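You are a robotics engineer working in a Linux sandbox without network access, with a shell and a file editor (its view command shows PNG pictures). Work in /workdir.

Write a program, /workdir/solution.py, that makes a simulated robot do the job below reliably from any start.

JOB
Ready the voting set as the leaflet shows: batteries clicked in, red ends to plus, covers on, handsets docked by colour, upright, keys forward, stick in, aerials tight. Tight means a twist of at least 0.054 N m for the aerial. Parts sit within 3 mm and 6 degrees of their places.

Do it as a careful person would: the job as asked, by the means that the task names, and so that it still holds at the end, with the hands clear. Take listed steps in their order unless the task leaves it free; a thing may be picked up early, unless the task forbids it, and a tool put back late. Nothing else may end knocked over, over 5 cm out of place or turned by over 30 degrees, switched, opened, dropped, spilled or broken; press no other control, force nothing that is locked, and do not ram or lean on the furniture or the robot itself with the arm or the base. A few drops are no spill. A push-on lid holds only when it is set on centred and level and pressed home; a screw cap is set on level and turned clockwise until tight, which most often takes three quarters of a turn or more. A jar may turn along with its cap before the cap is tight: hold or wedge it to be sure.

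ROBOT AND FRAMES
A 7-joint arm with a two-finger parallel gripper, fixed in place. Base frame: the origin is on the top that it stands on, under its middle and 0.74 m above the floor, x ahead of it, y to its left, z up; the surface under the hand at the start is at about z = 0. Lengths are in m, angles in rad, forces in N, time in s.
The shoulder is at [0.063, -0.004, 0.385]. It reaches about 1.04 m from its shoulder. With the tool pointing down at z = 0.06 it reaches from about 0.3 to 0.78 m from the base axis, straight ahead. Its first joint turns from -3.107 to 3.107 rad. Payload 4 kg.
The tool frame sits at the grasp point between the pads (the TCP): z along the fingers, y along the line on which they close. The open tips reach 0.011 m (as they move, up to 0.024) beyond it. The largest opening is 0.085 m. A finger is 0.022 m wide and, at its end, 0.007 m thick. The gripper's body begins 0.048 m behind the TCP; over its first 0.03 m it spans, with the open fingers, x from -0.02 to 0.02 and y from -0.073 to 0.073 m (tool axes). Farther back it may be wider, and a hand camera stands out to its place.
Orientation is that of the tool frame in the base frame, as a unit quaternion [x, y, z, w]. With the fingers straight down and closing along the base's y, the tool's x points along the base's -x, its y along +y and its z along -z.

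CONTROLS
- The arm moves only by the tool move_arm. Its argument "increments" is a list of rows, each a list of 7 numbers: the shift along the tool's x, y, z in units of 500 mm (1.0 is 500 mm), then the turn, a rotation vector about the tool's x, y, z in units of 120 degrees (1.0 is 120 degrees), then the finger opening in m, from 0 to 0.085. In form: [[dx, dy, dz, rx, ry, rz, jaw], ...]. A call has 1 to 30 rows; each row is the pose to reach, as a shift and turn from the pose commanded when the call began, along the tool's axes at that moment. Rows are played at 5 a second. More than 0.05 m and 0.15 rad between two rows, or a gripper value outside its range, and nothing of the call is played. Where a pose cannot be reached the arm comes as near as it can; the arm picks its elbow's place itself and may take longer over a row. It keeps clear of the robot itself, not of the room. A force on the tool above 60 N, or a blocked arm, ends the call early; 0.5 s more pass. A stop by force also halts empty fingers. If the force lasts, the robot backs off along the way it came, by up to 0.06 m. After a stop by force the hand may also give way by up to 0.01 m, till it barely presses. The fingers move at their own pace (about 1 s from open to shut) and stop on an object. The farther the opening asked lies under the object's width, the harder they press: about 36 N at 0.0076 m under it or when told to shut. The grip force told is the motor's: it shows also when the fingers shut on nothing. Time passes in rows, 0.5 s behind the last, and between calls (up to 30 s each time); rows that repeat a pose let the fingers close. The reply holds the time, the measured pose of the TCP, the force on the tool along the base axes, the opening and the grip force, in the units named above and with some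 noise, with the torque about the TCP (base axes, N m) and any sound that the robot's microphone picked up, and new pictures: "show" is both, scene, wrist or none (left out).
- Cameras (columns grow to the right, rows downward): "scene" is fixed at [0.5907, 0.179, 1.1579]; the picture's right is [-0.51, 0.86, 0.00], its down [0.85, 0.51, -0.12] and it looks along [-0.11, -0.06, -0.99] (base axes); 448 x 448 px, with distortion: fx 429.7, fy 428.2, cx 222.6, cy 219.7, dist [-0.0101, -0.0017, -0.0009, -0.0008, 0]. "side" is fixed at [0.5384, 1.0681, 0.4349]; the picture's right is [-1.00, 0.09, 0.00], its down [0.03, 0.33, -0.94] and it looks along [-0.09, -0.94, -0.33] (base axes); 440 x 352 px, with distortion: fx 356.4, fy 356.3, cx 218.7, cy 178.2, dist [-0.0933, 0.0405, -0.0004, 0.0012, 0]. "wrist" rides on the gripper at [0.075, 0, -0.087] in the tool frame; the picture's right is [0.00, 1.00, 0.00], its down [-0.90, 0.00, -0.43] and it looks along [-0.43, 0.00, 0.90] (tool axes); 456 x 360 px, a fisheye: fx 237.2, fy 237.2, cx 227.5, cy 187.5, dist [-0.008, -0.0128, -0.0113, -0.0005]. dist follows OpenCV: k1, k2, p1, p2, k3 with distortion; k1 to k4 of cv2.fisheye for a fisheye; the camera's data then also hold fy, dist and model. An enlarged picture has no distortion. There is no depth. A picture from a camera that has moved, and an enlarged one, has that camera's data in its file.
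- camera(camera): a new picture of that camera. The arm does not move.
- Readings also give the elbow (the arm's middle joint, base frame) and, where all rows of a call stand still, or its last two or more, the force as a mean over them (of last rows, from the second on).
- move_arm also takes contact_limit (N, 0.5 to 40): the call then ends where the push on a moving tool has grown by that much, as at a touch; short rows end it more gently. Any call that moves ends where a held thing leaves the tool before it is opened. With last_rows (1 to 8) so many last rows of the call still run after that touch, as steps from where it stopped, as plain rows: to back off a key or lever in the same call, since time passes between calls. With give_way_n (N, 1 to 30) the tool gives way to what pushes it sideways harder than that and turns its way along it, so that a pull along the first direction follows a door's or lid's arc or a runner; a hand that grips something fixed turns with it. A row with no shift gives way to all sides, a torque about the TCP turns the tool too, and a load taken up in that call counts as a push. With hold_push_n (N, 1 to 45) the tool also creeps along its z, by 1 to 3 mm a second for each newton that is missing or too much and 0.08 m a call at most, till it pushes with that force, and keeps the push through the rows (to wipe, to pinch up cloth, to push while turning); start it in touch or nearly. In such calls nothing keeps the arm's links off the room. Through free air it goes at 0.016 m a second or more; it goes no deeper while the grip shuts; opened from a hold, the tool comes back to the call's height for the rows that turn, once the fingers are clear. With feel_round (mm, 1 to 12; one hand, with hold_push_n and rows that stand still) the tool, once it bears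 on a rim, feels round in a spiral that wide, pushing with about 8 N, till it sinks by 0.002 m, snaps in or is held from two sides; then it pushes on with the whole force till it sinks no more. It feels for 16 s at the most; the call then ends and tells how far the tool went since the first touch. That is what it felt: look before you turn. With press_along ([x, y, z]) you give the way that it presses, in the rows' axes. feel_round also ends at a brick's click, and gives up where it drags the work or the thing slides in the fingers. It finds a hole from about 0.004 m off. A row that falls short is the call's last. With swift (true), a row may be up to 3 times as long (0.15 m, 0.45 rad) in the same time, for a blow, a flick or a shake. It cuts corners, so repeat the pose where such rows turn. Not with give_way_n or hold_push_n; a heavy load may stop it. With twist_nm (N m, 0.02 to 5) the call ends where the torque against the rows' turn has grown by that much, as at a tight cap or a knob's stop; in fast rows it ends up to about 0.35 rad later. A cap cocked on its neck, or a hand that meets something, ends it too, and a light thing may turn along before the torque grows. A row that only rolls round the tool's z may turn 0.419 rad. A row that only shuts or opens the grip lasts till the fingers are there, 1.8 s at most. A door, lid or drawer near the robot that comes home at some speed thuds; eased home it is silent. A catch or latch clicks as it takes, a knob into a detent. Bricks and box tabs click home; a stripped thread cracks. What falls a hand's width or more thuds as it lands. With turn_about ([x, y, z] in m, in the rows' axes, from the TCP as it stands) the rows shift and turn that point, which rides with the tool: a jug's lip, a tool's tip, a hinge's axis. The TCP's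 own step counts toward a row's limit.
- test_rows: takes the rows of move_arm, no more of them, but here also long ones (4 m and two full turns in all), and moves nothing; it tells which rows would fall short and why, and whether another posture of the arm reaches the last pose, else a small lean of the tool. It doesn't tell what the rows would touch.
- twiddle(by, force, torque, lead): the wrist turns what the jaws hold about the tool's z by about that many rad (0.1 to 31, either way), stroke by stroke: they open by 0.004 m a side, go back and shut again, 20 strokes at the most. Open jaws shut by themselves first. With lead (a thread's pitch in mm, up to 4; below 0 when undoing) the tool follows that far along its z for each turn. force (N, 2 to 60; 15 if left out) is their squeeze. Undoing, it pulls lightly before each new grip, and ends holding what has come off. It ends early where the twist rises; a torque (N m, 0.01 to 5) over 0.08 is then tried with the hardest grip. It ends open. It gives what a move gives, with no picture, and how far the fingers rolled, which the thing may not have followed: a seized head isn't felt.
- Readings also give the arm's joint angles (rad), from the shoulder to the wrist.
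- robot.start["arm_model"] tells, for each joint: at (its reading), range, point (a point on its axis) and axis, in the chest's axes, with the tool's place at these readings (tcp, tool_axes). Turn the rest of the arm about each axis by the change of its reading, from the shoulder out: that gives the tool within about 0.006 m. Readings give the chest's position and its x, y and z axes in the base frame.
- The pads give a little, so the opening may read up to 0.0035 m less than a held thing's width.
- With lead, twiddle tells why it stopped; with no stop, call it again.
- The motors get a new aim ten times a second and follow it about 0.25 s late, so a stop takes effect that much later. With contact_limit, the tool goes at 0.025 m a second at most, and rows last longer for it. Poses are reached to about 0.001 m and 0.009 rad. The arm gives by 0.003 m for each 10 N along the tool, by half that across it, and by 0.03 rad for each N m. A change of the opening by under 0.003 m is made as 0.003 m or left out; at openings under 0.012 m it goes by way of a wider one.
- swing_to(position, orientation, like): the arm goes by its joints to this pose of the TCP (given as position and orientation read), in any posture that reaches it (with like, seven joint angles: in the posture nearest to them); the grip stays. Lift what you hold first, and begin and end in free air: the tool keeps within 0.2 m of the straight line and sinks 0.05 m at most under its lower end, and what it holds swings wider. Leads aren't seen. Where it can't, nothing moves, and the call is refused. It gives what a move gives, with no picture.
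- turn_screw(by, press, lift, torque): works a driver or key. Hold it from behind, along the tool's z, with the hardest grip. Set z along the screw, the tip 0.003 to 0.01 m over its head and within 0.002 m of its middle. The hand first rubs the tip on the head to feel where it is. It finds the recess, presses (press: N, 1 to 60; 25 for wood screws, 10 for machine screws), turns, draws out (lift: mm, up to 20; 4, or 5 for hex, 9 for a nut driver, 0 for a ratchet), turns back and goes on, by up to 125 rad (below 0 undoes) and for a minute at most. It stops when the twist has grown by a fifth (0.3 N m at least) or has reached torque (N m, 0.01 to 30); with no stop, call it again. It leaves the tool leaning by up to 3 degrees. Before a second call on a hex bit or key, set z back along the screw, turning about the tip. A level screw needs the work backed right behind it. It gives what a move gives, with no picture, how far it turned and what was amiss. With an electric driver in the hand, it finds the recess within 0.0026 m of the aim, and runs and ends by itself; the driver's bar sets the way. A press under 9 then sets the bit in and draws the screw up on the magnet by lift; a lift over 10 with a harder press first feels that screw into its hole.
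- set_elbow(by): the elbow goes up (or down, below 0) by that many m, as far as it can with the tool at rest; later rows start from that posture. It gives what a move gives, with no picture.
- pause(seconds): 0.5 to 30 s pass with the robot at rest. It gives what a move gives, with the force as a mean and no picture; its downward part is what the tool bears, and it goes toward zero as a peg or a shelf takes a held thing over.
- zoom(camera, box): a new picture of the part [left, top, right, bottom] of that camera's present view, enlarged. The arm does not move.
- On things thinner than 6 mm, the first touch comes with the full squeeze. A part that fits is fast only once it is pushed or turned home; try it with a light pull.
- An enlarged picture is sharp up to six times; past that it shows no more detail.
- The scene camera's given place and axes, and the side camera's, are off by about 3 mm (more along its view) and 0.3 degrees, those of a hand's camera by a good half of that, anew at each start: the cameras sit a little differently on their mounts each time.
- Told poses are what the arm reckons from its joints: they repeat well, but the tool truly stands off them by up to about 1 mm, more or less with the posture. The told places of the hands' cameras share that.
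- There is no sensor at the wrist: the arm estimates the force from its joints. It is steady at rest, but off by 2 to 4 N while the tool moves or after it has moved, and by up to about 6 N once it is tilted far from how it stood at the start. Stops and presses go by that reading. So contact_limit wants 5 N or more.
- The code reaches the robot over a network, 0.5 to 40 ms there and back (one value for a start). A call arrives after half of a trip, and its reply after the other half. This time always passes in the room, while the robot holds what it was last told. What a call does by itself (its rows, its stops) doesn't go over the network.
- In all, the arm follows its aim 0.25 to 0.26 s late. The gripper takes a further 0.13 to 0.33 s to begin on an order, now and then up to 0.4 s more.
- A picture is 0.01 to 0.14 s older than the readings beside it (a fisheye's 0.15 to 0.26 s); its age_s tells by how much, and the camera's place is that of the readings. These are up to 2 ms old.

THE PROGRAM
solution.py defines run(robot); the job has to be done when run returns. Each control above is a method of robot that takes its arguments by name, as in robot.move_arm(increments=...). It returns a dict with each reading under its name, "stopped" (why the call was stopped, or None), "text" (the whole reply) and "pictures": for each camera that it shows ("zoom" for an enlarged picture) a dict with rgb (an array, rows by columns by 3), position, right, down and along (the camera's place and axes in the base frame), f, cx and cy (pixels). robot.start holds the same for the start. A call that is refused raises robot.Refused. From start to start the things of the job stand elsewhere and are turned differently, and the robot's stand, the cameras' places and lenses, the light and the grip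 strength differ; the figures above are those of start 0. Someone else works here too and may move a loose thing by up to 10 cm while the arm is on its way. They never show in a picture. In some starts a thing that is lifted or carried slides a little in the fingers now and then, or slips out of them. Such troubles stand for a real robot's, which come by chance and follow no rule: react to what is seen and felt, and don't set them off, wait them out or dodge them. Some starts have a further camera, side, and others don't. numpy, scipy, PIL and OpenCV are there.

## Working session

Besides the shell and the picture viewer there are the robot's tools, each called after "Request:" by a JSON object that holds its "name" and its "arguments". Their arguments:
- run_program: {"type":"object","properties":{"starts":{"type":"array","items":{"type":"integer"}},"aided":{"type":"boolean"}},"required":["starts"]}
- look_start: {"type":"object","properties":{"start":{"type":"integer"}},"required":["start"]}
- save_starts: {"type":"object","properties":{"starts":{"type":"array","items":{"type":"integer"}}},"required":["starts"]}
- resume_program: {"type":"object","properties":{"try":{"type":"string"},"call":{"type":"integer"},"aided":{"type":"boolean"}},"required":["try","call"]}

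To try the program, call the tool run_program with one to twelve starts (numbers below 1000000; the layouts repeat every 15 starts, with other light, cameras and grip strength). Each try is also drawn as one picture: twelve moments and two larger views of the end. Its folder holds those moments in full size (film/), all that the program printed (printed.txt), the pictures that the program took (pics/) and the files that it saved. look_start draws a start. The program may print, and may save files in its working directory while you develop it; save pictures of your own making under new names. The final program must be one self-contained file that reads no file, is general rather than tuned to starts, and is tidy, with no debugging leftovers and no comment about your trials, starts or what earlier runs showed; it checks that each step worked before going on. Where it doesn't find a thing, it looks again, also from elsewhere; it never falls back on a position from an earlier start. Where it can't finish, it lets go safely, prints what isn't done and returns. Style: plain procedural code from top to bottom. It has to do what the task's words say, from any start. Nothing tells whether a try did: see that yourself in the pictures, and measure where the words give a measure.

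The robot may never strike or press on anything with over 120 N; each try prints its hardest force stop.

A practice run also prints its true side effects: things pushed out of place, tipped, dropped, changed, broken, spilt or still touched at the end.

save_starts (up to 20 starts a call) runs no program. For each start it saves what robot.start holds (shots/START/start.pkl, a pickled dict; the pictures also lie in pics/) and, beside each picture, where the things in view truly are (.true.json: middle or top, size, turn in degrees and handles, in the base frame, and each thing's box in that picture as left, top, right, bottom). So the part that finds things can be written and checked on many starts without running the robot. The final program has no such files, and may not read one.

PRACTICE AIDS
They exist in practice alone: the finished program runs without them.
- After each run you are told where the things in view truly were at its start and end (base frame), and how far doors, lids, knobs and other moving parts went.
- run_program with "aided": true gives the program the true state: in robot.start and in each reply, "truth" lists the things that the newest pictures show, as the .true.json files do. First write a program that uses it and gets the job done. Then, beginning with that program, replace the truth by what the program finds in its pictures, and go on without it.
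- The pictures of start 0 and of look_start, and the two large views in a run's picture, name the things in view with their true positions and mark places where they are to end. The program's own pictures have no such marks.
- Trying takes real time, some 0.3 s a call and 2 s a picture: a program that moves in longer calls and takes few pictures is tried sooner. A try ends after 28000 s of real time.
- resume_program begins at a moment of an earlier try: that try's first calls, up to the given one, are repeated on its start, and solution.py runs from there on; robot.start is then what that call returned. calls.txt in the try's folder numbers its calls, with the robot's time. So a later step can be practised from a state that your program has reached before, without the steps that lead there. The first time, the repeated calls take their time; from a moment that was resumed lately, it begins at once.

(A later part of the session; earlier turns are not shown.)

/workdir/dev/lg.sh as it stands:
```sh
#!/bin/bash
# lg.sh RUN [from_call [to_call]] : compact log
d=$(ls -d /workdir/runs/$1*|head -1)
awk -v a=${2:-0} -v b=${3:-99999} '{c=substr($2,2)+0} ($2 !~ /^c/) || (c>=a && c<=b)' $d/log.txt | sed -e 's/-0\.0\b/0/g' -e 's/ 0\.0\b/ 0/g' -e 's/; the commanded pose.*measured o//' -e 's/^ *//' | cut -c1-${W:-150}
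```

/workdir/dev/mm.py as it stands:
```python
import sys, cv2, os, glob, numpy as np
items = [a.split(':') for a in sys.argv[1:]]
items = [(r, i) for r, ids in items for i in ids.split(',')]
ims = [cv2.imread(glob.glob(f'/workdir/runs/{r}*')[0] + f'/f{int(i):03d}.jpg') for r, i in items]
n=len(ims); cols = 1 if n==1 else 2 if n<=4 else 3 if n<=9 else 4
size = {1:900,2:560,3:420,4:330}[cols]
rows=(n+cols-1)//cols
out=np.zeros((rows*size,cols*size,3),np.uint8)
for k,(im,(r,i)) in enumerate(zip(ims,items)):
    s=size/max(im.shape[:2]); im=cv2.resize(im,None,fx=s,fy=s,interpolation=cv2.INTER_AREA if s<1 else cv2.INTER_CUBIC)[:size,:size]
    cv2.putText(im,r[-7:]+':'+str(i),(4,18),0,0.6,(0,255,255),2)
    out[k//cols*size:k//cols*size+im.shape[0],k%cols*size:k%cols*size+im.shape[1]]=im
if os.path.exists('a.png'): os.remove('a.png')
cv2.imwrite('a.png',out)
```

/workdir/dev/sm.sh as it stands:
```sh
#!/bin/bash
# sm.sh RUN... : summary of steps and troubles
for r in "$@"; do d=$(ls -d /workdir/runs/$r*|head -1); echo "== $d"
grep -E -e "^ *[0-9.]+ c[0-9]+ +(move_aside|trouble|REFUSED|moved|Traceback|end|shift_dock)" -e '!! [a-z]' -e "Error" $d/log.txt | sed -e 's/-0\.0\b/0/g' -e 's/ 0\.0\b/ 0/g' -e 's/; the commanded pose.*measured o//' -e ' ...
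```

```bash
cd /workdir/dev; cat p7_handling.py; cat tail_dev.py
```

```text
# ---------------------------------------------------------------- handling

def is_at(goal):
    length, angle = gap(bot["tool"], goal)
    return length < 0.025 and angle < 0.3


def take(name, planner):
    """Picks a thing up as the planner says, after a look from just above it; returns the plan, if there is one."""
    for looks in range(5):
        plan = planner()
        if plan is None:
            return None
        if looks and is_at(plan["hover"]):
            break
        set_jaw(min(bot["jaw"], plan["opening"]))
        travel(plan["hover"], plan["q"])
        set_jaw(plan["opening"])
        before = world[name]["pose"]
        look_around()
        if not world[name]["odd"]:
            locate(name)
        if looks and np.all(np.less(gap(before, world[name]["pose"]), (0.003, 0.05))):
            plan["tool"] = world[name]["pose"] @ inverse(plan["held"])
            plan["hover"] = plan["tool"] @ shift(z=-0.055)
            break
    else:
        trouble(f"the {name} does not stay where it was seen")
    set_jaw(plan["opening"])
    glide(plan["hover"])
    bot["misses"].append(plan["tool"])
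    if not approach(plan["tool"] @ shift(z=0 if world[name]["odd"] else -0.002)):
        lost(name, "could not be reached: the hand met something")
    if bot["stopped"]:
        nudge(0.001 * Z)
    else:
        settle(plan["tool"], 0.015 * Z)
    held = inverse(bot["tool"]) @ world[name]["pose"]
    set_jaw(plan["width"] - 0.009)
    play([LEVEL])
    if abs(bot["width"] - plan["width"]) > 0.0035:
        set_jaw(plan["opening"])
        glide(plan["hover"])
        lost(name, "was not between the fingers")
    bot["misses"].pop()
    held[1, 3] = 0
    bot.update({"holds": name, "held": held, "held width": bot["width"]})
    world[name].update(odd=False, home=False)
    start = bot["tool"]
    for v in plan["way"]:
        glide(moved(start, v), stride=0.015)
    return plan


def present_grasp():
    return dict(held=bot["held"], width=bot["held width"], q=bot["joints"], cost=0)


def line_up(goals, target=None):
    """Carries what is held over the handiest of its goals, measures it and the target there; returns that goal."""
    name = bot["holds"]
    skip = family(name) + (family(target) if target in names("handset") else [])
    for looks in range(5):
        plan = best_pair([present_grasp()], goals(), obstacles(skip))
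        if plan is None:
            trouble(f"the {name} cannot be brought to its place in this grip")
        hover = moved(plan["goal"] @ inverse(bot["held"]), RISE * Z)
        if looks and is_at(hover):
            return plan["goal"]
        travel(hover, plan["goal_q"])
        world[name]["unsure"] = not regard()
        look_around()
        if target:
            locate(target, plan["goal"][:3, 3])
    trouble(f"the place for the {name} does not stay where it was seen")


def press(level, force, step=0.001):
    """Pushes the tool down to a height, a force or a click, yielding sideways; returns the height reached."""
    start, base, snaps, sent = bot["tool"], bot["force"], bot["snaps"], np.zeros(3)
    for _ in range(40):
        load = bot["force"] - base
        if bot["tool"][2, 3] < level + 0.0005 or load[2] >= force:
            break
        clicked = bot["snaps"] > snaps
        down = min(step, max(0.001, bot["tool"][2, 3] - level))
        v = np.r_[np.round(load[:2] / 4) * MM, -down]
        sent += v
        if nudge(v) or clicked:
            break
    reached = bot["tool"][2, 3]
    strained = bot["tool"][:3, 3] - start[:3, 3] - sent
    if strained[2] > 0.003:
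        nudge(0.8 * strained, stride=0.01)
    return reached


def foot():
    """The middle of the held thing's underside, in the tool frame."""
    name = bot["holds"]
    return apply(inverse(bot["tool"]), (*world[name]["pose"][:2, 3], extent(name)[0]))


def lower_to(goal, above):
    """Brings the held thing exactly over a pose; returns the tool's height for that pose."""
    tool = goal @ inverse(bot["held"])
    if bot["tool"][2, 3] > tool[2, 3] + above + 0.01:
        glide(moved(tool, (bot["tool"][2, 3] - tool[2, 3]) * Z))
        if not approach(moved(tool, (above + 0.002) * Z)):
            trouble(f"the {bot['holds']} met something on its way down")
    settle(moved(tool, above * Z), foot())
    return tool[2, 3]


def feel_in(goal, depth, width=0.0, force=3.5):
    """Lowers the held thing into an opening, feeling round that wide if it lands on the rim; tells whether it is in."""
    level = lower_to(goal, depth + 0.002)
    if press(level, force) > level + 0.45 * depth and width:
        play([LEVEL] * 5, hold_push_n=4, feel_round=width, press_along=(-bot["tool"][2, :3]).tolist())
        press(level, force - 2)
    if bot["tool"][2, 3] < level + 0.45 * depth:
        return True
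    nudge(0.03 * Z, stride=0.01)
    return False


def enter(goals, depth, force=3.5):
    """Sets the held thing into its opening in the dock, measuring afresh while it does not go in; returns its pose."""
    for wider in (0, 1.5, 3):
        goal = line_up(goals, "dock")
        lower_to(goal, 0.02)
        locate("dock", goal[:3, 3])
        goal = min(goals(), key=lambda option: gap(option[0], goal)[1])[0]
        if feel_in(goal, depth, 3 + wider, force):
            return goal
    trouble(f"the {bot['holds']} does not go in")


def tuck_in(goal, ahead):
    """Lowers the held thing into a recess front end first, slides it against the end wall and levels it.

    The light handset is pushed along a little by that; returns how far.
    """
    length, _, thickness = HALF[world[bot["holds"]]["kind"]]
    edge = goal[:3, 3] + length * ahead - thickness * Z
    tilted = shift(*edge) @ turn(np.cross(Z, ahead), 7 * DEG) @ shift(*-edge) @ goal
    if not feel_in(moved(tilted, -0.0025 * ahead), 0.0035):
        trouble(f"the {bot['holds']} does not go in")
    glide(moved(tilted, 0.002 * ahead) @ inverse(bot["held"]), stride=0.001)
    glide(moved(goal, 0.0045 * ahead) @ inverse(bot["held"]), stride=0.001)
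    return shift(*(world[bot["holds"]]["pose"] - goal)[:2, 3] - 0.0007 * ahead[:2])


def let_go(play_room=0.008):
    name, bot["holds"] = bot["holds"], None
    set_jaw(bot["width"] + 2 * play_room)
    return name


def set_down(goal):
    """Sets what is held down on the table and lifts the hand clear."""
    name = bot["holds"]

    def if_free():
        free = room(goal, thing_balls(world[name]["kind"]), obstacles(family(name)))[0]
        return [(goal, 0)] if free > 0.008 else []

    line_up(if_free)
    tool = goal @ inverse(bot["held"])
    glide(moved(tool, (bot["tool"][2, 3] - tool[2, 3]) * Z))
    if not glide(moved(tool, 0.005 * Z), stride=0.005, contact_limit=8):
        settle(moved(tool, 0.003 * Z), foot())
        press(tool[2, 3] - 0.016, 3)
    astray = abs(bot["tool"][2, 3] - tool[2, 3]) > 0.004
    let_go()
    put(name, pose(goal[:3, :3], (*world[name]["pose"][:2, 3], goal[2, 3])))
    back_off()
    if astray:
        bot["bumps"].append((goal, HALF[world[name]["kind"]]))
    if astray or world[name]["unsure"]:
        lost(name, "did not come to rest as planned")


def drag_out(name):
    """Draws a thing that cannot be gripped into the open, with the closed finger tips pressed on it."""
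    plan = plan_drag(name, obstacles(family(name)))
    if plan:
        (hover, near, *_), q, v = plan
        world[name]["drawn from"].append(world[name]["pose"][:3, 3])
        set_jaw(0)
        travel(hover, q)
        if approach(near):
            press(near[2, 3] - 0.02, 6, 0.002)
            nudge(v, stride=0.005, contact_limit=20)
            nudge(-RISE * near[:3, 2], stride=0.015)


def move_aside(name, rests=None, depth=2, next_grip=None):
    """Takes a thing to a free and handy place: in several steps if it has to be tipped, after moving what blocks it."""
    T, kind = world[name]["pose"], world[name]["kind"]
    rests = rests or [attitude(T)]

    def fitting():
        return [grasp for grasp in grasps(name) if can_rest(kind, grasp["held"], rests)]

    def planner(without=()):
        return plan_aside(name, open_grasps(name, fitting(), obstacles(family(name) + list(without))), rests, next_grip)

    plan = take(name, planner)
    if plan:
        set_down(plan["goal"])
        return
    grips = [grasp["held"] for grasp in fitting() if can_rest(kind, grasp["held"], [attitude(T)])]
    if depth and grips and not any(np.allclose(how[2], attitude(T)[2]) for how in rests):
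        move_aside(name, next_grip=grips[0])
        move_aside(name, rests, depth=0)
        return
    halfway = [how for how in RESTS[kind] if abs(how[2] @ rests[0][2]) + abs(how[2] @ attitude(T)[2]) < 0.5]
    if depth > 1 and halfway and not grips:
        move_aside(name, halfway, depth=1)
        move_aside(name, rests, depth=1)
        return
    loose = [other for other, thing in world.items() if thing["kind"] in RESTS and other != name
             and thing["pose"] is not None and gap(thing["pose"], T)[0] < 0.16
             and (not thing["home"] or thing["kind"] == "handset" and world[name]["balked"] > 2)]
    loose.sort(key=lambda other: gap(world[other]["pose"], T)[0])
    groups = [[other] for other in loose] + [loose[:k] for k in range(2, len(loose) + 1)] if depth else []
    for group in groups:
        if planner([member for other in group for member in family(other)]):
            for other in group:
                move_aside(other, depth=0)
            move_aside(name, rests, 0, next_grip)
            return
    world[name]["balked"] += 1
    for group in [[]] + groups if world[name]["balked"] > 1 else ():
        if plan_drag(name, obstacles([member for other in group + [name] for member in family(other)])):
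            for other in group:
                move_aside(other, depth=0)
            drag_out(name)
            break
    if world[name]["balked"] % 3 == 0:
        world[name]["blanks"].append(T)
    lost(name, "lies where the hand cannot get at it")


def take_for(name, suits, goals, handset):
    """Picks a thing up in a grip that suits one of its goals; tells whether there is such a grip."""
    def planner():
        options = open_grasps(name, [grasp for grasp in grasps(name) if suits(grasp)], obstacles(family(name)))
        return best_pair(options, goals(), obstacles(family(name) + family(handset)))

    return take(name, planner) is not None


def fetch(name, how, suits, goals, handset=None):
    """Picks a thing up for one of its goals; sets it down handily first, and then its handset, if no grip suits."""
    if not take_for(name, suits, goals, handset):
        move_aside(name, [how])
        if not take_for(name, suits, goals, handset):
            if handset:
                move_aside(handset, [LEVEL])
            trouble(f"the {name} cannot be brought to its place")


def press_home(point, travel_left):
    """Presses on a point with the closed finger tips, until a click or as hard as a fit can need."""
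    tool = hand_down(point + tip_reach(0) * Z, yaw_of(bot["tool"]))
    glide(moved(bot["tool"], max(0, tool[2, 3] + 0.012 - bot["tool"][2, 3]) * Z))
    set_jaw(0)
    glide(moved(tool, 0.008 * Z))
    settle(moved(tool, 0.003 * Z), tip_reach(0) * Z)
    press(tool[2, 3] - travel_left - 0.004, 47, 0.003)
    nudge((tool[2, 3] + 0.045 - bot["tool"][2, 3]) * Z)


def back_off():
    """Draws the hand up, or back along the fingers, whichever way is clearer."""
    balls, boxes = load_balls(), obstacles(family(bot["holds"]))
    if min(room(bot["tool"], balls, boxes)[0], height(bot["tool"], balls)[0]) < 0.02:
        ways = [0.06 * Z, -0.06 * bot["tool"][:3, 2]]
        free = [room([moved(bot["tool"], v * k) for k in (0.3, 0.6, 1)], balls, boxes) for v in ways]
        nudge(ways[np.argmax(np.sum(free, 1))], stride=0.012)


def free_hand():
    """Sets down whatever the hand still holds."""
    back_off()
    if bot["holds"]:
        name = bot["holds"]
        plan = plan_aside(name, [present_grasp()], RESTS[world[name]["kind"]])
        if plan is None:
            trouble(f"there is no place to set the {name} down")
        set_down(plan["goal"])


# ================================================================ development logging
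import pickle, traceback, time, functools
_log = open("log.txt", "w")
_state = {"depth": 0, "n": 0, "clock": 0, "calls": 0}


def log(*a):
    _log.write(f"{_state['clock']:7.1f} c{_state['calls']:<5d} " + " " * _state["depth"] + " ".join(str(x) for x in a) + "\n")
    _log.flush()


def show(T):
    return "None" if T is None else "[" + " ".join(f"{v:.1f}" for v in np.r_[T[:3, 3] * 1000, rotvec(T) / DEG]) + "]"


def _brief(v):
    if isinstance(v, np.ndarray):
        return show(v) if v.shape == (4, 4) else str(np.round(v, 4).tolist()) if v.size < 8 else "arr"
        return "{" + " ".join(f"{k}={v[k]:.3f}" for k in ("pitch", "offset", "width", "opening", "cost", "total") if k in v) + "}"
    if isinstance(v, float):
        return f"{v:.4f}"
    return "fn" if callable(v) else "list" if isinstance(v, list) and v and not isinstance(v[0], str) else str(v)


def _trace(name, result=True):
    inner = globals()[name]

    def outer(*a, **k):
        log(name, *map(_brief, a))
        _state["depth"] += 1
        try:
            r = inner(*a, **k)
            if r is not None and result:
                log("->", _brief(r))
            return r
        finally:
            _state["depth"] -= 1
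    globals()[name] = outer


for _n in ("survey take line_up press feel_in set_down move_aside press_home "
           "calibrate trouble let_go examine").split() + _EXTRA:
    _trace(_n)
_note = note


def note(reply, still=False):
    _state["clock"] = reply["clock"]
    _note(reply, still)
    heard = [l for l in reply["text"].split("\n") if l.startswith(("heard", "fingers rolled"))]
    if reply["stopped"] or heard:
        log("!!", (reply["stopped"] or "")[:110], heard, "z", round(reply["position"][2] * 1000, 1), "F", reply["force"], "w", reply["width"])
    _all.write(f"{reply['clock']} c{_state['calls']} {show(bot['tool'])} F {reply['force']} M {reply['torque']} w {reply['width']} {reply['grip_force']} q {reply['joint angles']}\n")
    return reply


_all = open("all.txt", "w")
_fit = fit
_fits = []


def fit(layers, T, slack, axes=LEVEL, reaches=(12, 7, 4, 2.5, 2)):
    T2, share = _fit(layers, T, slack, axes, reaches)
    _fits.append((layers[0][0], [l[1:] for l in layers], T, T2, share))
    del _fits[:-60]
    return T2, share


def _draw_fit(what, name):
    if not _fits:
        return
    now = world[name]["pose"] if name else None
    pic, layers, T, T2, share = next((f for f in _fits if f[3] is now), max(_fits, key=lambda f: f[4]))
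    _state["n"] += 1
    im = np.clip(pic["image"] * (0.6 + 0.4 * pic["seen"][..., None]), 0, 255).astype(np.uint8)
    for shape, _ in layers:
        s, n, b = outline(pic, shape, T2)
        for u in project(pic, apply(T2, s)) + n * b[:, None] if len(s) else ():
            cv2.circle(im, tuple(int(v) for v in np.round(np.clip(u, -999, 999) * 8)), 5, (255, 0, 255), -1, cv2.LINE_AA, 3)
    cv2.imwrite(f"f{_state['n']:03d}.jpg", im[..., ::-1])
    pickle.dump(({k: v for k, v in pic.items() if k not in ("image", "hsv", "maps")}, name, _fits[0][2], bot["gain"], bot["tool"]), _pics)
    log(f"{what} f{_state['n']:03d}", name, "d", show(inverse(_fits[0][2]) @ T2), f"share {share:.2f}", "at", show(T2))


_pics = open("fits.pkl", "wb")


def _watch(fn):
    inner = globals()[fn]

    def outer(*a, **k):
        name = a[0] if a else bot["holds"]
        _fits.clear()
        try:
            return inner(*a, **k)
        finally:
            _draw_fit(fn, name)
    globals()[fn] = outer


for _n in ("regard", "locate", "calibrate"):
    _watch(_n)
_spot = spot


def spot(pic, wanted):
    r = _spot(pic, wanted)
    _state["n"] += 1
    im = np.clip(pic["image"] * (0.6 + 0.4 * pic["seen"][..., None]), 0, 255).astype(np.uint8)
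    for name, thing in world.items():
        if thing["pose"] is not None and name not in r:
            for P, _ in body_of(name):
                cv2.polylines(im, [cv2.convexHull(project(pic, P).astype(np.int32))], True, (255, 0, 255), 1)
    cv2.imwrite(f"f{_state['n']:03d}.jpg", im[100:-100, 100:, ::-1])
    log(f"overview f{_state['n']:03d}")
    return r


_look_around = look_around


def look_around():
    before = {n: t["pose"] for n, t in world.items()}
    _look_around()
    for n, T in before.items():
        if T is not None and not world[n]["on"] and (gap(T, world[n]["pose"])[0] > 0.004 or gap(T, world[n]["pose"])[1] > 0.08):
            log("moved", n, show(inverse(T) @ world[n]["pose"]))


_low_way = low_way


def low_way(goal, q):
    t0 = time.process_time()
    way = _low_way(goal, q)
    if way is None:
        log("NO LOW WAY", show(bot["tool"]), show(goal))
    else:
        P = np.array(way)[:, :3, 3]
        log("low way len %.2f top %.3f %.1fs" % (np.linalg.norm(np.diff(P, axis=0), axis=1).sum(), P[:, 2].max(), time.process_time() - t0), "q", np.round(q, 2).tolist())
    return way


_follow = follow


def follow(way):
    r = _follow(way)
    log("followed", "miss %.4f" % gap(bot["tool"], way[-1])[0], "q", np.round(bot["joints"], 2).tolist())
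    return r


_top_mark = top_mark


def top_mark(pic, name, T):
    r = _top_mark(pic, name, T)
    _state["marks"] = _state.get("marks", []) + [r]
    if len(_state["marks"]) == 2:
        log("top lead %.2f" % (_state["marks"][0] - r))
        _state["marks"] = []
    return r


_fallen_pose = fallen_pose
_falls = open("falls.pkl", "wb")


def fallen_pose(pics, name, spots):
    state = pickle.dumps(({k: v for k, v in bot.items() if k != "robot"}, world))
    t0 = time.process_time()
    T = _fallen_pose(pics, name, spots)
    _state["n"] += 1
    ims = []
    for pic in pics:
        im = np.clip(pic["image"] * (0.6 + 0.4 * pic["seen"][..., None]), 0, 255).astype(np.uint8)
        if T is not None:
            for P, _ in placed(SHAPES[world[name]["kind"]], T):
                cv2.polylines(im, [cv2.convexHull(project(pic, P).astype(np.int32))], True, (255, 0, 255), 1)
            for k, c in ((0, (255, 0, 0)), (2, (0, 255, 255))):
                a, b = project(pic, apply(T, [(0, 0, 0), np.eye(3)[k] * 0.02])).astype(int)
                cv2.line(im, tuple(map(int, a)), tuple(map(int, b)), c, 1)
            if len(pics) == 1 and "table" in pic:
                u, v = np.clip(project(pic, T[:3, 3]).astype(int), 100, 830)
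                im = im[v - 100:v + 100, u - 100:u + 100]
        ims.append(cv2.resize(im, (500, 500)))
    ims and cv2.imwrite(f"f{_state['n']:03d}.jpg", np.hstack(ims)[..., ::-1])
    truth = [t for t in _state.get("truth", []) if world[name]["kind"] in t["name"] and (world[name]["colour"] not in COLOURS or world[name]["colour"] in t["name"])]
    near = (T if T is not None else world[name]["last"])[:3, 3]
    truth = min(truth, key=lambda t: np.linalg.norm(t["centre"] - near)) if truth else None
    log(f"fallen f{_state['n']:03d}", name, show(T), "yaw %.0f tilt %.0f" % (yaw_of(T) / DEG, np.arccos(np.clip(T[2, 2], -1, 1)) / DEG) if T is not None else "",
        "truth", truth and (truth["centre"], truth["yaw"], truth["tilt"]), "%.1fs" % (time.process_time() - t0))
    pickle.dump(([{k: (v.astype(np.float16) if k in ("image", "seen") else v) for k, v in pic.items() if k not in ("hsv", "maps", "rgb", "table")} for pic in pics], name, spots.astype(np.float32), state, truth), _falls)
    _falls.flush()
    return T


class _Robot:
    def __init__(self, robot):
        self._robot, self.Refused, self.start = robot, robot.Refused, robot.start

    def __getattr__(self, name):
        def call(**k):
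            if name in ("move_arm", "swing_to", "twiddle"):
                pickle.dump(({k: v for k, v in bot.items() if k != "robot"}, world), _states.setdefault("f", open("states.pkl", "wb")) if "f" not in _states else _states["f"])
                pickle.dump(_state["calls"], _states["f"])
            _state["calls"] += 1
            try:
                reply = getattr(self._robot, name)(**k)
                if reply.get("truth"):
                    t = reply["truth"]
                    t = t if isinstance(t, list) else t.get("things", t)
                    _state["truth"] = t + [o for o in _state.get("truth", []) if o["name"] not in [n["name"] for n in t]]
                return reply
            except self.Refused as e:
                log("REFUSED", name, str(e)[:200])
                raise
        return call


_states = {}
_run = run


def run(robot):
    try:
        if robot.start["clock"] == 0:
            pickle.dump(robot.start, open("start.pkl", "wb"))
            _run(_Robot(robot))
        else:
            _resume(_Robot(robot))
    except Exception:
        log(traceback.format_exc())
        print("CRASH", traceback.format_exc()[-300:])
    log("end")
    _all.close()
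    _pics.close()
    _falls.close()


def _restore(robot, folder, call, skip_survey=True):
    import glob, os
    folder = glob.glob("/workdir/runs/" + folder + "*")[0]
    f = open(folder + "/states.pkl", "rb")
    while True:
        try:
            s, c = pickle.load(f), pickle.load(f)
        except Exception:
            break
        if c > call:
            break
        state = s
    bot.update(state[0]); world.update(state[1])
    bot["robot"] = robot
    bot.update({"calibrated": True}); bot.setdefault("misses", []); bot.setdefault("bumps", [])
    global survey
    if skip_survey and not bot['holds'] and not any(t.get('unsure') for t in world.values()):
        real = survey

        def survey():
            global survey
            survey = real
    for t in world.values():
        t.setdefault("trusted", t["last"]), t.setdefault("odd", False), t.setdefault("unsure", False), t.setdefault("top known", False), t.setdefault("balked", 0), t.setdefault("blanks", []), t.setdefault("drawn from", [])
    _state["calls"] = call
    now = robot.start
    path = folder + "/start.pkl"
    robot.start = pickle.load(open(path if os.path.exists(path) else "/workdir/shots/%s/start.pkl" % folder.split("start")[-1], "rb"))
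    pickle.dump(robot.start, open("start.pkl", "wb"))
    if "position" in now:
        note(now)


def _auto(robot, skip_survey=True):
    import glob
    now = robot.start
    for path in sorted(glob.glob("/workdir/runs/*/all.txt")):
        for line in open(path):
            w = line.replace("[", " ").split()
            if len(w) > 4 and abs(float(w[0]) - now["clock"]) < 0.06 and np.abs(np.array(w[2:5], float) / 1000 - now["position"]).max() < 0.001:
                _restore(robot, path.split("/")[-2], int(w[1][1:]), skip_survey)
                log("RESUMED", path, w[1])
                return
    raise Exception("no such moment")


def _resume(robot):
    _auto(robot)
    left = work()
    finish()
    print("Not done:", left)


_print = print


def print(*a):
    import sys
    kind = sys.exc_info()[0]
    if kind is not None and kind is not RuntimeError:
        log("Traceback (caught)", traceback.format_exc())
        _print("UNEXPECTED", kind.__name__)
    _print(*a)
```

```bash
cd /workdir/dev; W=170 ./lg.sh 046_start102 0 130 | grep -v -E "low way|followed" | head -90
```

```text
2.5 c1     survey
11.4 c7      overview f001
11.4 c7     calibrate
25.6 c11    calibrate f002 None d [-5.0 2.1 5.4 0 0 -0.1] share 0.63 at [70.1 2.1 -81.3 0 0 -0.1]
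36.8 c20    top lead -0.34
36.8 c20    locate f003 orange handset d [1.1 0.7 0.2 0 0 -179.6] share 0.49 at [403.3 284.8 11.7 0 0 -164.3]
36.8 c20    take battery 6 fn
41.2 c25     locate f004 battery 6 d [-1.2 -0.7 0.4 0 0 0.3] share 0.85 at [479.9 203.2 7.5 0 0 -0.2]
51.2 c33     -> {pitch=0.000 offset=0.000 width=0.014 opening=0.030 cost=0.001 total=0.337}
51.2 c33    line_up fn orange handset
63.3 c39     regard f005 battery 6 d [-0.5 1.7 -7.8 0.1 -11.1 0.1] share 0.42 at [399.4 291.1 72.0 -15.7 -2.6 -163.5]
63.3 c40     moved orange handset [10.9 6.4 0 0 0 -1.8]
63.3 c40     moved blue handset [-13.5 -2.5 0 0 0 -0.3]
63.3 c40     moved battery 2 [-6.5 -5.4 0 0 0 -0.2]
63.3 c41     top lead 0.45
63.3 c41     locate f006 orange handset d [-1.1 -0.3 0 0 0 1.2] share 0.53 at [395.6 276.3 11.7 0 0 -165.0]
66.6 c44     regard f007 battery 6 d [0.2 1.8 -7.2 -0.1 -13.3 0.1] share 0.40 at [395.1 265.7 72.9 -19.0 -3.0 -163.6]
66.6 c46     top lead 0.33
66.6 c46     locate f008 orange handset d [-0.4 -1.3 -0.1 0 0 0.1] share 0.59 at [395.6 277.6 11.7 0 0 -164.8]
66.6 c46     -> [390.3 285.5 19.7 0 0 -164.8]
66.6 c46    feel_in [389.0 285.2 22.7 -10.1 -1.3 -164.5] 0.0035
74.9 c52     press 0.0434 3.5000
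79.3 c58      -> 0.0428
79.3 c58     -> True
82.0 c60    press 0.0386 2
85.0 c64     -> 0.0394
85.0 c64    let_go 0.0016
86.5 c65     -> battery 6
86.5 c65    press_home [0.3939, 0.2864, 0.0231] 0.0040
92.9 c72     press 0.0389 47 0.0030
95.1 c75      !!  ['heard: snap'] z 42.6 F [-0.4, 0.1, 3.0] w 0
96.6 c77      -> 0.0418
97.5 c78    take battery 2 fn
107.6 c82     moved battery 2 [5.6 10.1 0 0 0 0.5]
107.6 c83     locate f009 battery 2 d [-0.5 -0.6 0.4 0 0 0] share 0.81 at [421.6 160.3 7.5 0 0 15.5]
118.8 c92     -> {pitch=0.000 offset=0.000 width=0.014 opening=0.030 cost=0.003 total=0.331}
118.8 c92    line_up fn orange handset
130.3 c98     regard f010 battery 2 d [-3.9 2.1 -2.9 0.1 2.1 -0.1] share 0.64 at [402.5 268.4 76.4 3.1 0.3 -165.0]
130.3 c100    top lead nan
130.3 c100    locate f011 orange handset d [0.3 0.7 0.3 0 0 -0.6] share 0.89 at [397.5 276.1 12.0 0 0 -165.4]
130.3 c100    -> [396.8 266.6 20.0 0 0 -165.4]
130.3 c100   feel_in [395.4 266.3 23.0 -10.1 -1.3 -165.1] 0.0035
137.8 c105    press 0.0444 3.5000
142.3 c111     -> 0.0444
142.3 c111    -> True
144.9 c113   press 0.0385 2
147.1 c116    -> 0.0400
147.1 c116   let_go 0.0016
148.3 c117    -> battery 2
148.3 c117   press_home [0.4013, 0.2681, 0.0234] 0.0040
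154.6 c124    press 0.0392 47 0.0030
156.8 c127     !!  ['heard: snap'] z 43.0 F [0.5, -0.7, 4.6] w 0
158.3 c129     -> 0.0418
159.3 c130   move_aside green handset list
159.3 c130    take green handset fn
```

```bash
cd /workdir/dev; ./sm.sh 046_start102 | head -70; cat ../runs/046_start102/printed.txt | head -40
```

```text
== /workdir/runs/046_start102
63.3 c40 moved orange handset [10.9 6.4 0 0 0 -1.8]
63.3 c40 moved blue handset [-13.5 -2.5 0 0 0 -0.3]
63.3 c40 moved battery 2 [-6.5 -5.4 0 0 0 -0.2]
107.6 c82 moved battery 2 [5.6 10.1 0 0 0 0.5]
159.3 c130 move_aside green handset list
171.7 c136 moved green handset [-64.0 -14.4 0 0 0 -0.8]
175.2 c140 moved blue handset [12.7 3.9 0 0 0 0.2]
211.4 c170 moved battery 3 [-4.3 3.6 0 0 0 -0.5]
231.2 c185 moved green handset [9.5 5.5 0 0 0 0]
275.7 c217 moved orange cover [5.1 -9.0 0 0 0 -0.1]
275.7 c217 moved green cover [4.8 -10.8 0 0 0 -1.0]
275.7 c217 moved battery 1 [-5.3 -9.1 0 0 0 0.2]
275.7 c217 moved battery 4 [-0.7 10.2 0 0 0 0]
294.5 c232 moved green handset [-8.9 -4.9 0 0 0 0.3]
328.2 c269 trouble the battery 1 did not click in
411.1 c320 move_aside battery 4 list
419.1 c324 moved orange cover [3.0 3.3 0 0 0 -0.1]
419.1 c324 moved green cover [5.5 0.2 0 0 0 -0.2]
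434.2 c338 moved blue handset [-3.7 -2.0 0 0 0 -0.3]
454.2 c352 moved battery 4 [3.0 6.9 0 0 0 -0.5]
488.3 c382 trouble the battery 4 does not go in
502.4 c394 trouble the battery 4 did not come to rest as planned
587.0 c442 trouble the battery 4 did not click in
669.0 c490 trouble the battery 4 did not click in
733.9 c522 move_aside battery 4
733.9 c522 move_aside green handset
778.4 c552 move_aside battery 4 list 0 None
804.2 c569 trouble the battery 4 was not between the fingers
877.7 c604 move_aside battery 3
906.5 c620 trouble the battery 3 was not between the fingers
981.5 c656 move_aside battery 6
998.0 c666 trouble the battery 6 was not between the fingers
1074.9 c713 trouble the battery 6 did not click in
1161.1 c768 trouble the battery 6 did not click in
1224.6 c797 move_aside battery 6
1224.6 c797 move_aside green handset
1230.8 c801 moved green handset [4.4 -0.4 0 0 0 0]
1257.3 c824 move_aside battery 6 list 0 None
1271.6 c834 trouble the battery 6 was not between the fingers
1333.2 c863 move_aside battery 6
1333.2 c863 move_aside green handset
1368.6 c891 move_aside battery 6 list 0 None
1382.8 c901 trouble the battery 6 was not between the fingers
1391.1 c903 end
batteries in the green handset: the battery 1 did not click in
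batteries in the green handset: the battery 4 does not go in
batteries in the green handset: the battery 4 did not come to rest as planned
batteries in the green handset: the battery 4 did not click in
batteries in the green handset: the battery 4 did not click in
batteries in the green handset: the battery 4 was not between the fingers
batteries in the green handset: the battery 3 was not between the fingers
batteries in the green handset: the battery 6 was not between the fingers
batteries in the green handset: the battery 6 did not click in
batteries in the green handset: the battery 6 did not click in
batteries in the green handset: the battery 6 was not between the fingers
batteries in the green handset: the battery 6 was not between the fingers
Not done: batteries in the green handset; batteries in the blue handset; the orange cover; the green cover; the blue cover; bringing the dock within reach; docking the orange handset; docking the green handset; docking the blue handset; the stick; the left aerial; the right aerial
```

```bash
cd /workdir/dev; grep -h "calibrate f" ../runs/04[0-9]*/log.txt | cut -c16-120; python3 mm.py 046_start102:2,3,5,6
```

```text
calibrate f002 None d [-1.1 -1.7 1.6 0.1 -0.0 0.0] share 0.88 at [74.0 -1.7 -85.1 0.1 -0.0 0.0]
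calibrate f002 None d [0.2 1.3 1.2 -0.0 0.0 0.0] share 0.84 at [75.3 1.3 -85.5 -0.0 0.0 0.0]
calibrate f002 None d [-0.8 -1.6 2.1 0.0 -0.0 0.0] share 0.96 at [74.3 -1.6 -84.6 0.0 -0.0 0.0]
calibrate f002 None d [0.7 0.4 0.2 0.1 0.0 -0.1] share 0.91 at [75.8 0.4 -86.5 0.1 0.0 -0.1]
calibrate f002 None d [1.5 0.9 0.8 -0.1 0.0 -0.0] share 1.00 at [76.6 0.9 -85.9 -0.1 0.0 -0.0]
calibrate f002 None d [2.2 1.5 -3.0 0.0 -0.0 -0.1] share 0.83 at [77.3 1.5 -89.7 0.0 -0.0 -0.1]
calibrate f002 None d [-0.4 -0.6 0.4 0.0 -0.0 -0.0] share 0.72 at [74.7 -0.6 -86.3 0.0 -0.0 -0.0]
calibrate f002 None d [0.5 -0.6 1.6 0.0 0.0 -0.0] share 0.91 at [75.6 -0.6 -85.1 0.0 0.0 -0.0]
calibrate f002 None d [-0.6 1.4 2.0 -0.1 0.0 0.0] share 0.86 at [74.5 1.4 -84.7 -0.1 0.0 0.0]
calibrate f002 None d [0.8 1.4 1.6 -0.1 0.0 0.1] share 0.83 at [75.9 1.4 -85.1 -0.1 0.0 0.1]
calibrate f002 None d [-0.2 -0.9 -0.1 0.0 -0.0 0.0] share 0.92 at [74.9 -0.9 -86.8 0.0 -0.0 0.0]
calibrate f002 None d [0.8 1.3 0.9 -0.0 0.0 -0.0] share 0.88 at [75.9 1.3 -85.8 -0.0 0.0 -0.0]
calibrate f002 None d [0.9 0.1 -1.0 0.0 -0.0 -0.0] share 0.95 at [76.0 0.1 -87.7 0.0 -0.0 -0.0]
calibrate f003 None d [1.5 -0.4 -3.0 0.1 -0.0 -0.1] share 0.90 at [76.6 -0.4 -89.7 0.1 -0.0 -0.1]
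calibrate f002 None d [-1.0 -0.6 0.3 0.0 -0.0 0.0] share 0.95 at [74.1 -0.6 -86.4 0.0 -0.0 0.0]
calibrate f002 None d [-0.0 0.5 1.5 -0.0 -0.0 -0.0] share 0.96 at [75.1 0.5 -85.2 -0.0 -0.0 -0.0]
calibrate f002 None d [3.2 0.4 -3.0 0.0 0.0 -0.0] share 0.97 at [78.3 0.4 -89.7 0.0 0.0 -0.0]
calibrate f002 None d [-0.5 1.1 1.5 0.0 0.0 -0.0] share 0.88 at [74.6 1.1 -85.2 0.0 0.0 -0.0]
calibrate f002 None d [0.6 -0.6 1.7 0.1 0.0 -0.0] share 0.64 at [75.7 -0.6 -85.0 0.1 0.0 -0.0]
calibrate f002 None d [-0.2 -0.9 -0.4 0.0 -0.0 0.0] share 1.00 at [74.9 -0.9 -87.1 0.0 -0.0 0.0]
calibrate f002 None d [1.1 0.1 1.6 0.0 -0.0 0.0] share 0.98 at [76.2 0.1 -85.1 0.0 -0.0 0.0]
calibrate f003 None d [1.5 -0.5 -2.9 0.1 -0.0 -0.1] share 0.88 at [76.6 -0.5 -89.6 0.1 -0.0 -0.1]
calibrate f002 None d [2.6 0.2 -1.4 0.0 -0.0 -0.0] share 1.00 at [77.7 0.2 -88.1 0.0 -0.0 -0.0]
calibrate f002 None d [1.0 1.1 -1.6 0.0 0.0 -0.0] share 0.83 at [76.1 1.1 -88.3 0.0 0.0 -0.0]
calibrate f002 None d [-5.0 2.1 5.4 0.0 0.0 -0.1] share 0.63 at [70.1 2.1 -81.3 0.0 0.0 -0.1]
calibrate f002 None d [-1.0 1.0 0.7 -0.0 -0.0 -0.0] share 1.00 at [74.1 1.0 -86.0 -0.0 -0.0 -0.0]
calibrate f002 None d [0.5 0.2 3.0 0.0 0.0 -0.0] share 0.90 at [75.6 0.2 -83.7 0.0 0.0 -0.0]
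calibrate f002 None d [0.9 -1.1 -1.5 0.1 -0.0 0.0] share 0.72 at [76.0 -1.1 -88.2 0.1 -0.0 0.0]
calibrate f002 None d [-0.3 -1.1 2.3 0.1 0.0 -0.1] share 0.78 at [74.8 -1.1 -84.4 0.1 0.0 -0.1]
calibrate f002 None d [3.2 -0.5 -4.3 0.1 0.0 -0.0] share 0.83 at [78.3 -0.5 -91.0 0.1 0.0 -0.0]
calibrate f002 None d [-1.4 -1.4 1.0 0.1 -0.0 0.0] share 0.81 at [73.7 -1.4 -85.7 0.1 -0.0 0.0]
calibrate f003 None d [1.2 -2.3 -1.0 0.0 0.0 0.0] share 0.98 at [76.3 -2.3 -87.7 0.0 0.0 0.0]
calibrate f002 None d [2.3 1.1 -0.4 -0.0 0.0 0.0] share 0.91 at [77.4 1.1 -87.1 -0.0 0.0 0.0]
calibrate f002 None d [-0.9 -0.9 1.4 -0.0 -0.0 -0.0] share 0.99 at [74.2 -0.9 -85.3 -0.0 -0.0 -0.0]
```

View /workdir/dev/a.png

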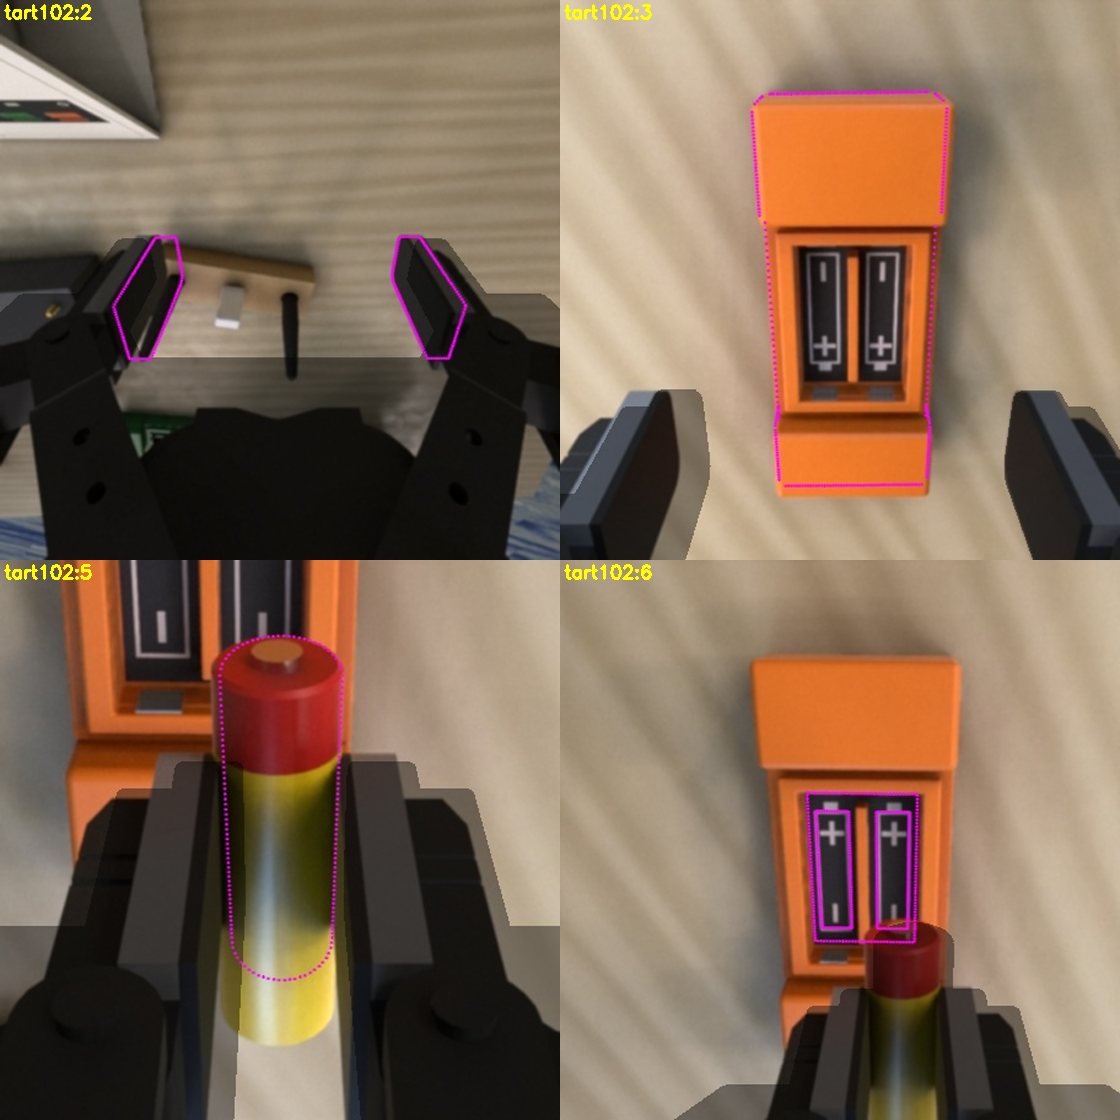

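```bash
cd /workdir/dev; grep "calibrate f" ../runs/0[34][0-9]*/log.txt | sed 's/\/log.txt: */ /; s/..\/runs\///' | awk '{print $1,$5,$8,$9,$10,$15}' | sort -k6 -n | head -14; cat p4_space.py | sed -n 1,130p; grep -n "def free_spots" -A22 p5_plans.py
```

```text
046_start102 f002 [-5.0 2.1 5.4 0.63
044_start46 f002 [0.6 -0.6 1.7 0.64
035_start13 f002 [0.1 -0.9 1.7 0.65
039_start13 f002 [0.1 -0.9 1.8 0.66
043_start45 f002 [-0.4 -0.6 0.4 0.72
046_start105 f002 [0.9 -1.1 -1.5 0.72
046_start106 f002 [-0.3 -1.1 2.3 0.78
046_start108 f002 [-1.4 -1.4 1.0 0.81
042_start43 f002 [2.2 1.5 -3.0 0.83
043_start48 f002 [0.8 1.4 1.6 0.83
046_start101 f002 [1.0 1.1 -1.6 0.83
046_start107 f002 [3.2 -0.5 -4.3 0.83
042_start33 f002 [0.2 1.3 1.2 0.84
043_start47 f002 [-0.6 1.4 2.0 0.86


# ---------------------------------------------------------------- room to move

STAND = [(shift(0.0175, 0.0415, 0.0825), (0.104, 0.173, 0.018)), (shift(0.06, 0, 0.25), (0.05, 0.05, 0.17)),
         (shift(-0.05, 0.17, 0.65), (0.03, 0.03, 0.55))]
STAND += [(flat(0, 0, 0.03, k * 45 * DEG), (0.111, 0.046, 0.035)) for k in range(4)]


def obstacles(skip=()):
    """Boxes, as pose and half size, round the robot's stand, the things and the wall behind the leaflet."""
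    boxes = list(STAND)
    for name, thing in world.items():
        T = thing["pose"]
        if name in skip or T is None:
            continue
        if name == "leaflet":
            boxes += [(T @ SHEET @ shift(z=-0.03), (0.215, 0.156, 0.035)), (T @ shift(0, 0.44, 0.7), (1.5, 0.2, 0.7))]
        elif thing["kind"] == "aerial":
            boxes += [(T, (0.004, 0.004, 0.0455)), (T @ shift(z=-0.015), (0.006, 0.006, 0.03))]
        elif model_of(name) == "open handset":
            boxes += [(T @ shift(*points.mean(0)), np.ptp(points, axis=0) / 2 + r) for points, r in shape_of(name)]
        elif thing["on"] not in names("handset") or model_of(thing["on"]) == "open handset":
            boxes.append((T, HALF[thing["kind"]]))
    return boxes


def hand_balls(width):
    """Balls (x, y, z, radius) that fill the hand and wrist, in the tool frame."""
    tip, y = tip_reach(width) / MM, width / 2 / MM
    balls = [(0, s, -68, 22) for s in (-18, 0, 18)] + [(62, s, -160, 26) for s in (-28, 0, 28)]
    balls += [(0, 0, -108, 41), (0, 0, -135, 44), (81, 0, -100, 26), (55, 0, -118, 15), (-48, 0, -105, 26)]
    balls += [(0, 0, z, 52) for z in (-165, -205, -245, -285)]
    for side in (1, -1):
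        balls += [(x, side * (y + 3.3), tip - z, 3.5) for x in (-7.5, 0, 7.5) for z in (3.5, 10, 18, 30)]
        balls += [(x, side * (y + 8.5), tip - z, 5) for x in (-3.5, 3.5) for z in (7, 16, 28)]
        knuckle, root = np.array([y + 19, tip - 48]), np.array([47 + y / 3, -85])
        for s, z in (knuckle - [12, -2], knuckle, (knuckle + root) / 2, root):
            balls += [(x, side * s, z, 11) for x in (-8, 8)]
    return np.array(balls) * MM


def thing_balls(kind, T=LEVEL):
    r = min(0.005, HALF[kind].min())
    spans = [np.linspace(r - half, half - r, int(np.ceil((half - r) / 0.007)) + 1) for half in HALF[kind]]
    centres = apply(T, grid(*spans))
    return np.column_stack([centres, np.full(len(centres), r)])


def distance(centres, radii, boxes):
    """For each row of balls, how near it comes to a box."""
    nearest = np.full(len(centres), 1.0)
    for T, half in boxes:
        d = np.abs((centres - T[:3, 3]) @ T[:3, :3]) - half
        d = np.linalg.norm(np.maximum(d, 0), axis=2) + np.minimum(d.max(2), 0) - radii
        nearest = np.minimum(nearest, d.min(1))
    return nearest


def carried(tools, balls):
    tools = np.reshape(tools, (-1, 4, 4))
    return np.einsum("nij,mj->nmi", tools[:, :3, :3], balls[:, :3]) + tools[:, None, :3, 3]


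def room(tools, balls, boxes):
    return distance(carried(tools, balls), balls[:, 3], boxes)


def height(tools, balls):
    return (carried(tools, balls)[..., 2] - balls[:, 3]).min(1)


def arm_room(q, boxes):
    """How near the forearm comes to a box."""
    points = forward(q)[1]
    share = np.linspace(0, 1, 9)[:, None]
    return distance(points[:, None, 3] * (1 - share) + points[:, None, 5] * share, 0.06, boxes)


def load_balls():
    """The hand as it is now, with what it holds."""
    balls = hand_balls(max(bot["width"], bot["jaw"]))
    return np.vstack([balls, thing_balls(world[bot["holds"]]["kind"], bot["held"])]) if bot["holds"] else balls


def margin(tools, free):
    """The room wanted at each pose of a way; less near its ends, where there may be little."""
    travelled = np.cumsum(np.r_[0, np.linalg.norm(np.diff(tools[:, :3, 3], axis=0), axis=1)])
    wanted = np.minimum(free[0] + travelled / 8, free[-1] + (travelled[-1] - travelled) / 8)
    return np.minimum(0.8 * wanted, 0.025) - 0.001


def inland(points):
    """How far inside the well-covered part of the table the points lie."""
    rim = ConvexHull(bot["table"][:, :2]).equations
    return -(points[:, :2] @ rim[:, :2].T + rim[:, 2]).max(1)


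def clear_way(q0, q1):
    """Postures through which the arm gets from q0 to q1, raised at the shoulder as far as needed."""
    balls, boxes = load_balls(), obstacles(family(bot["holds"]))
    shoulder = np.eye(7)[1]
    best, most = None, -1.0
    for lift, ramp in [(0, 0.5)] + list(itertools.product((0.1, 0.2, 0.35, 0.55, 0.8, 1.1), (0.2, 0))):
        stops = [q0, q0 + ramp * (q1 - q0) - lift * shoulder, q1 - ramp * (q1 - q0) - lift * shoulder, q1]
        stops = stops if lift else [q0, q1]
        q = np.vstack([np.linspace(a, b, int(np.abs((b - a) * [4, 4, 3, 3, 2, 2, 1]).max() / 0.1) + 2)
                       for a, b in zip(stops, stops[1:])])
        tools = forward(q)[0]
        free = np.min([room(tools, balls, boxes), height(tools, balls), arm_room(q, boxes)], 0)
        spare = (free - margin(tools, free)).min()
        if spare > 0:
            return stops[1:]
        if spare > most and free.min() > 0.003:
            best, most = stops[1:], spare
    return best


def polar(T):
    """A tool pose as bearing and distance from the shoulder, height, lean (two numbers) and heading."""
    x, y = T[:2, 3] - bot["points"][1, :2]
    local = turn(Z, -np.arctan2(y, x)) @ T
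    lean = unit(np.cross(-Z, local[:3, 2])) * np.arccos(min(1, -local[2, 2]))
    return np.array([np.arctan2(y, x), np.hypot(x, y), T[2, 3], *lean[:2], yaw_of(turn(-lean) @ local)])


def from_polar(bearing, reach, z, lean_x, lean_y, heading):
    return (flat(*bot["points"][1, :2], z, bearing) @ shift(reach) @ turn((lean_x, lean_y, 0))
            @ hand_down((0, 0, 0), heading))

174:def free_spots(name):
175-    """Places on the table with room round them for a thing, the handiest first."""
176-    radius = HALF[world[name]["kind"]].max()
177-    spots = bot["table"]
178-    reach = np.linalg.norm(spots[:, :2] - bot["points"][1, :2], axis=1)
179-    spots, reach = spots[(reach > 0.32) & (reach < 0.66)], reach[(reach > 0.32) & (reach < 0.66)]
180-    free = distance(spots[:, None] + np.outer((0.005, 0.07), Z), radius, obstacles(family(name)) + bot["bumps"])
181-    loose = [thing["pose"][:3, 3] for other, thing in world.items() if other == name
182-             or thing["kind"] in RESTS and thing["pose"] is not None and thing["on"] is None]
183-    cost = 40 * np.maximum(0.06 - free, 0) + 8 * np.maximum(np.abs(reach - 0.48) - 0.08, 0)
184-    cost += 6 * np.maximum(0.08 - inland(spots), 0) + np.linalg.norm(spots - world[name]["pose"][:3, 3], axis=1)
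185-    cost += 2 * np.linalg.norm(spots[:, None] - loose, axis=2).mean(1)
186-    chosen = []
187-    for place in spots[np.argsort(cost)[:200]][free[np.argsort(cost)[:200]] > 0.015]:
188-        if all(np.linalg.norm(place - other) > 0.06 for other in chosen):
189-            chosen.append(place)
190-    return chosen[:8]
191-
192-
193-def can_rest(kind, held, rests):
194-    """Whether a thing held like this can be set down in one of these attitudes, with the hand above the table."""
195-    tools = np.array([resting(kind, how, 0, 0, 0, 0) @ inverse(held) for how in rests])
196-    balls = hand_balls(0.04)
```

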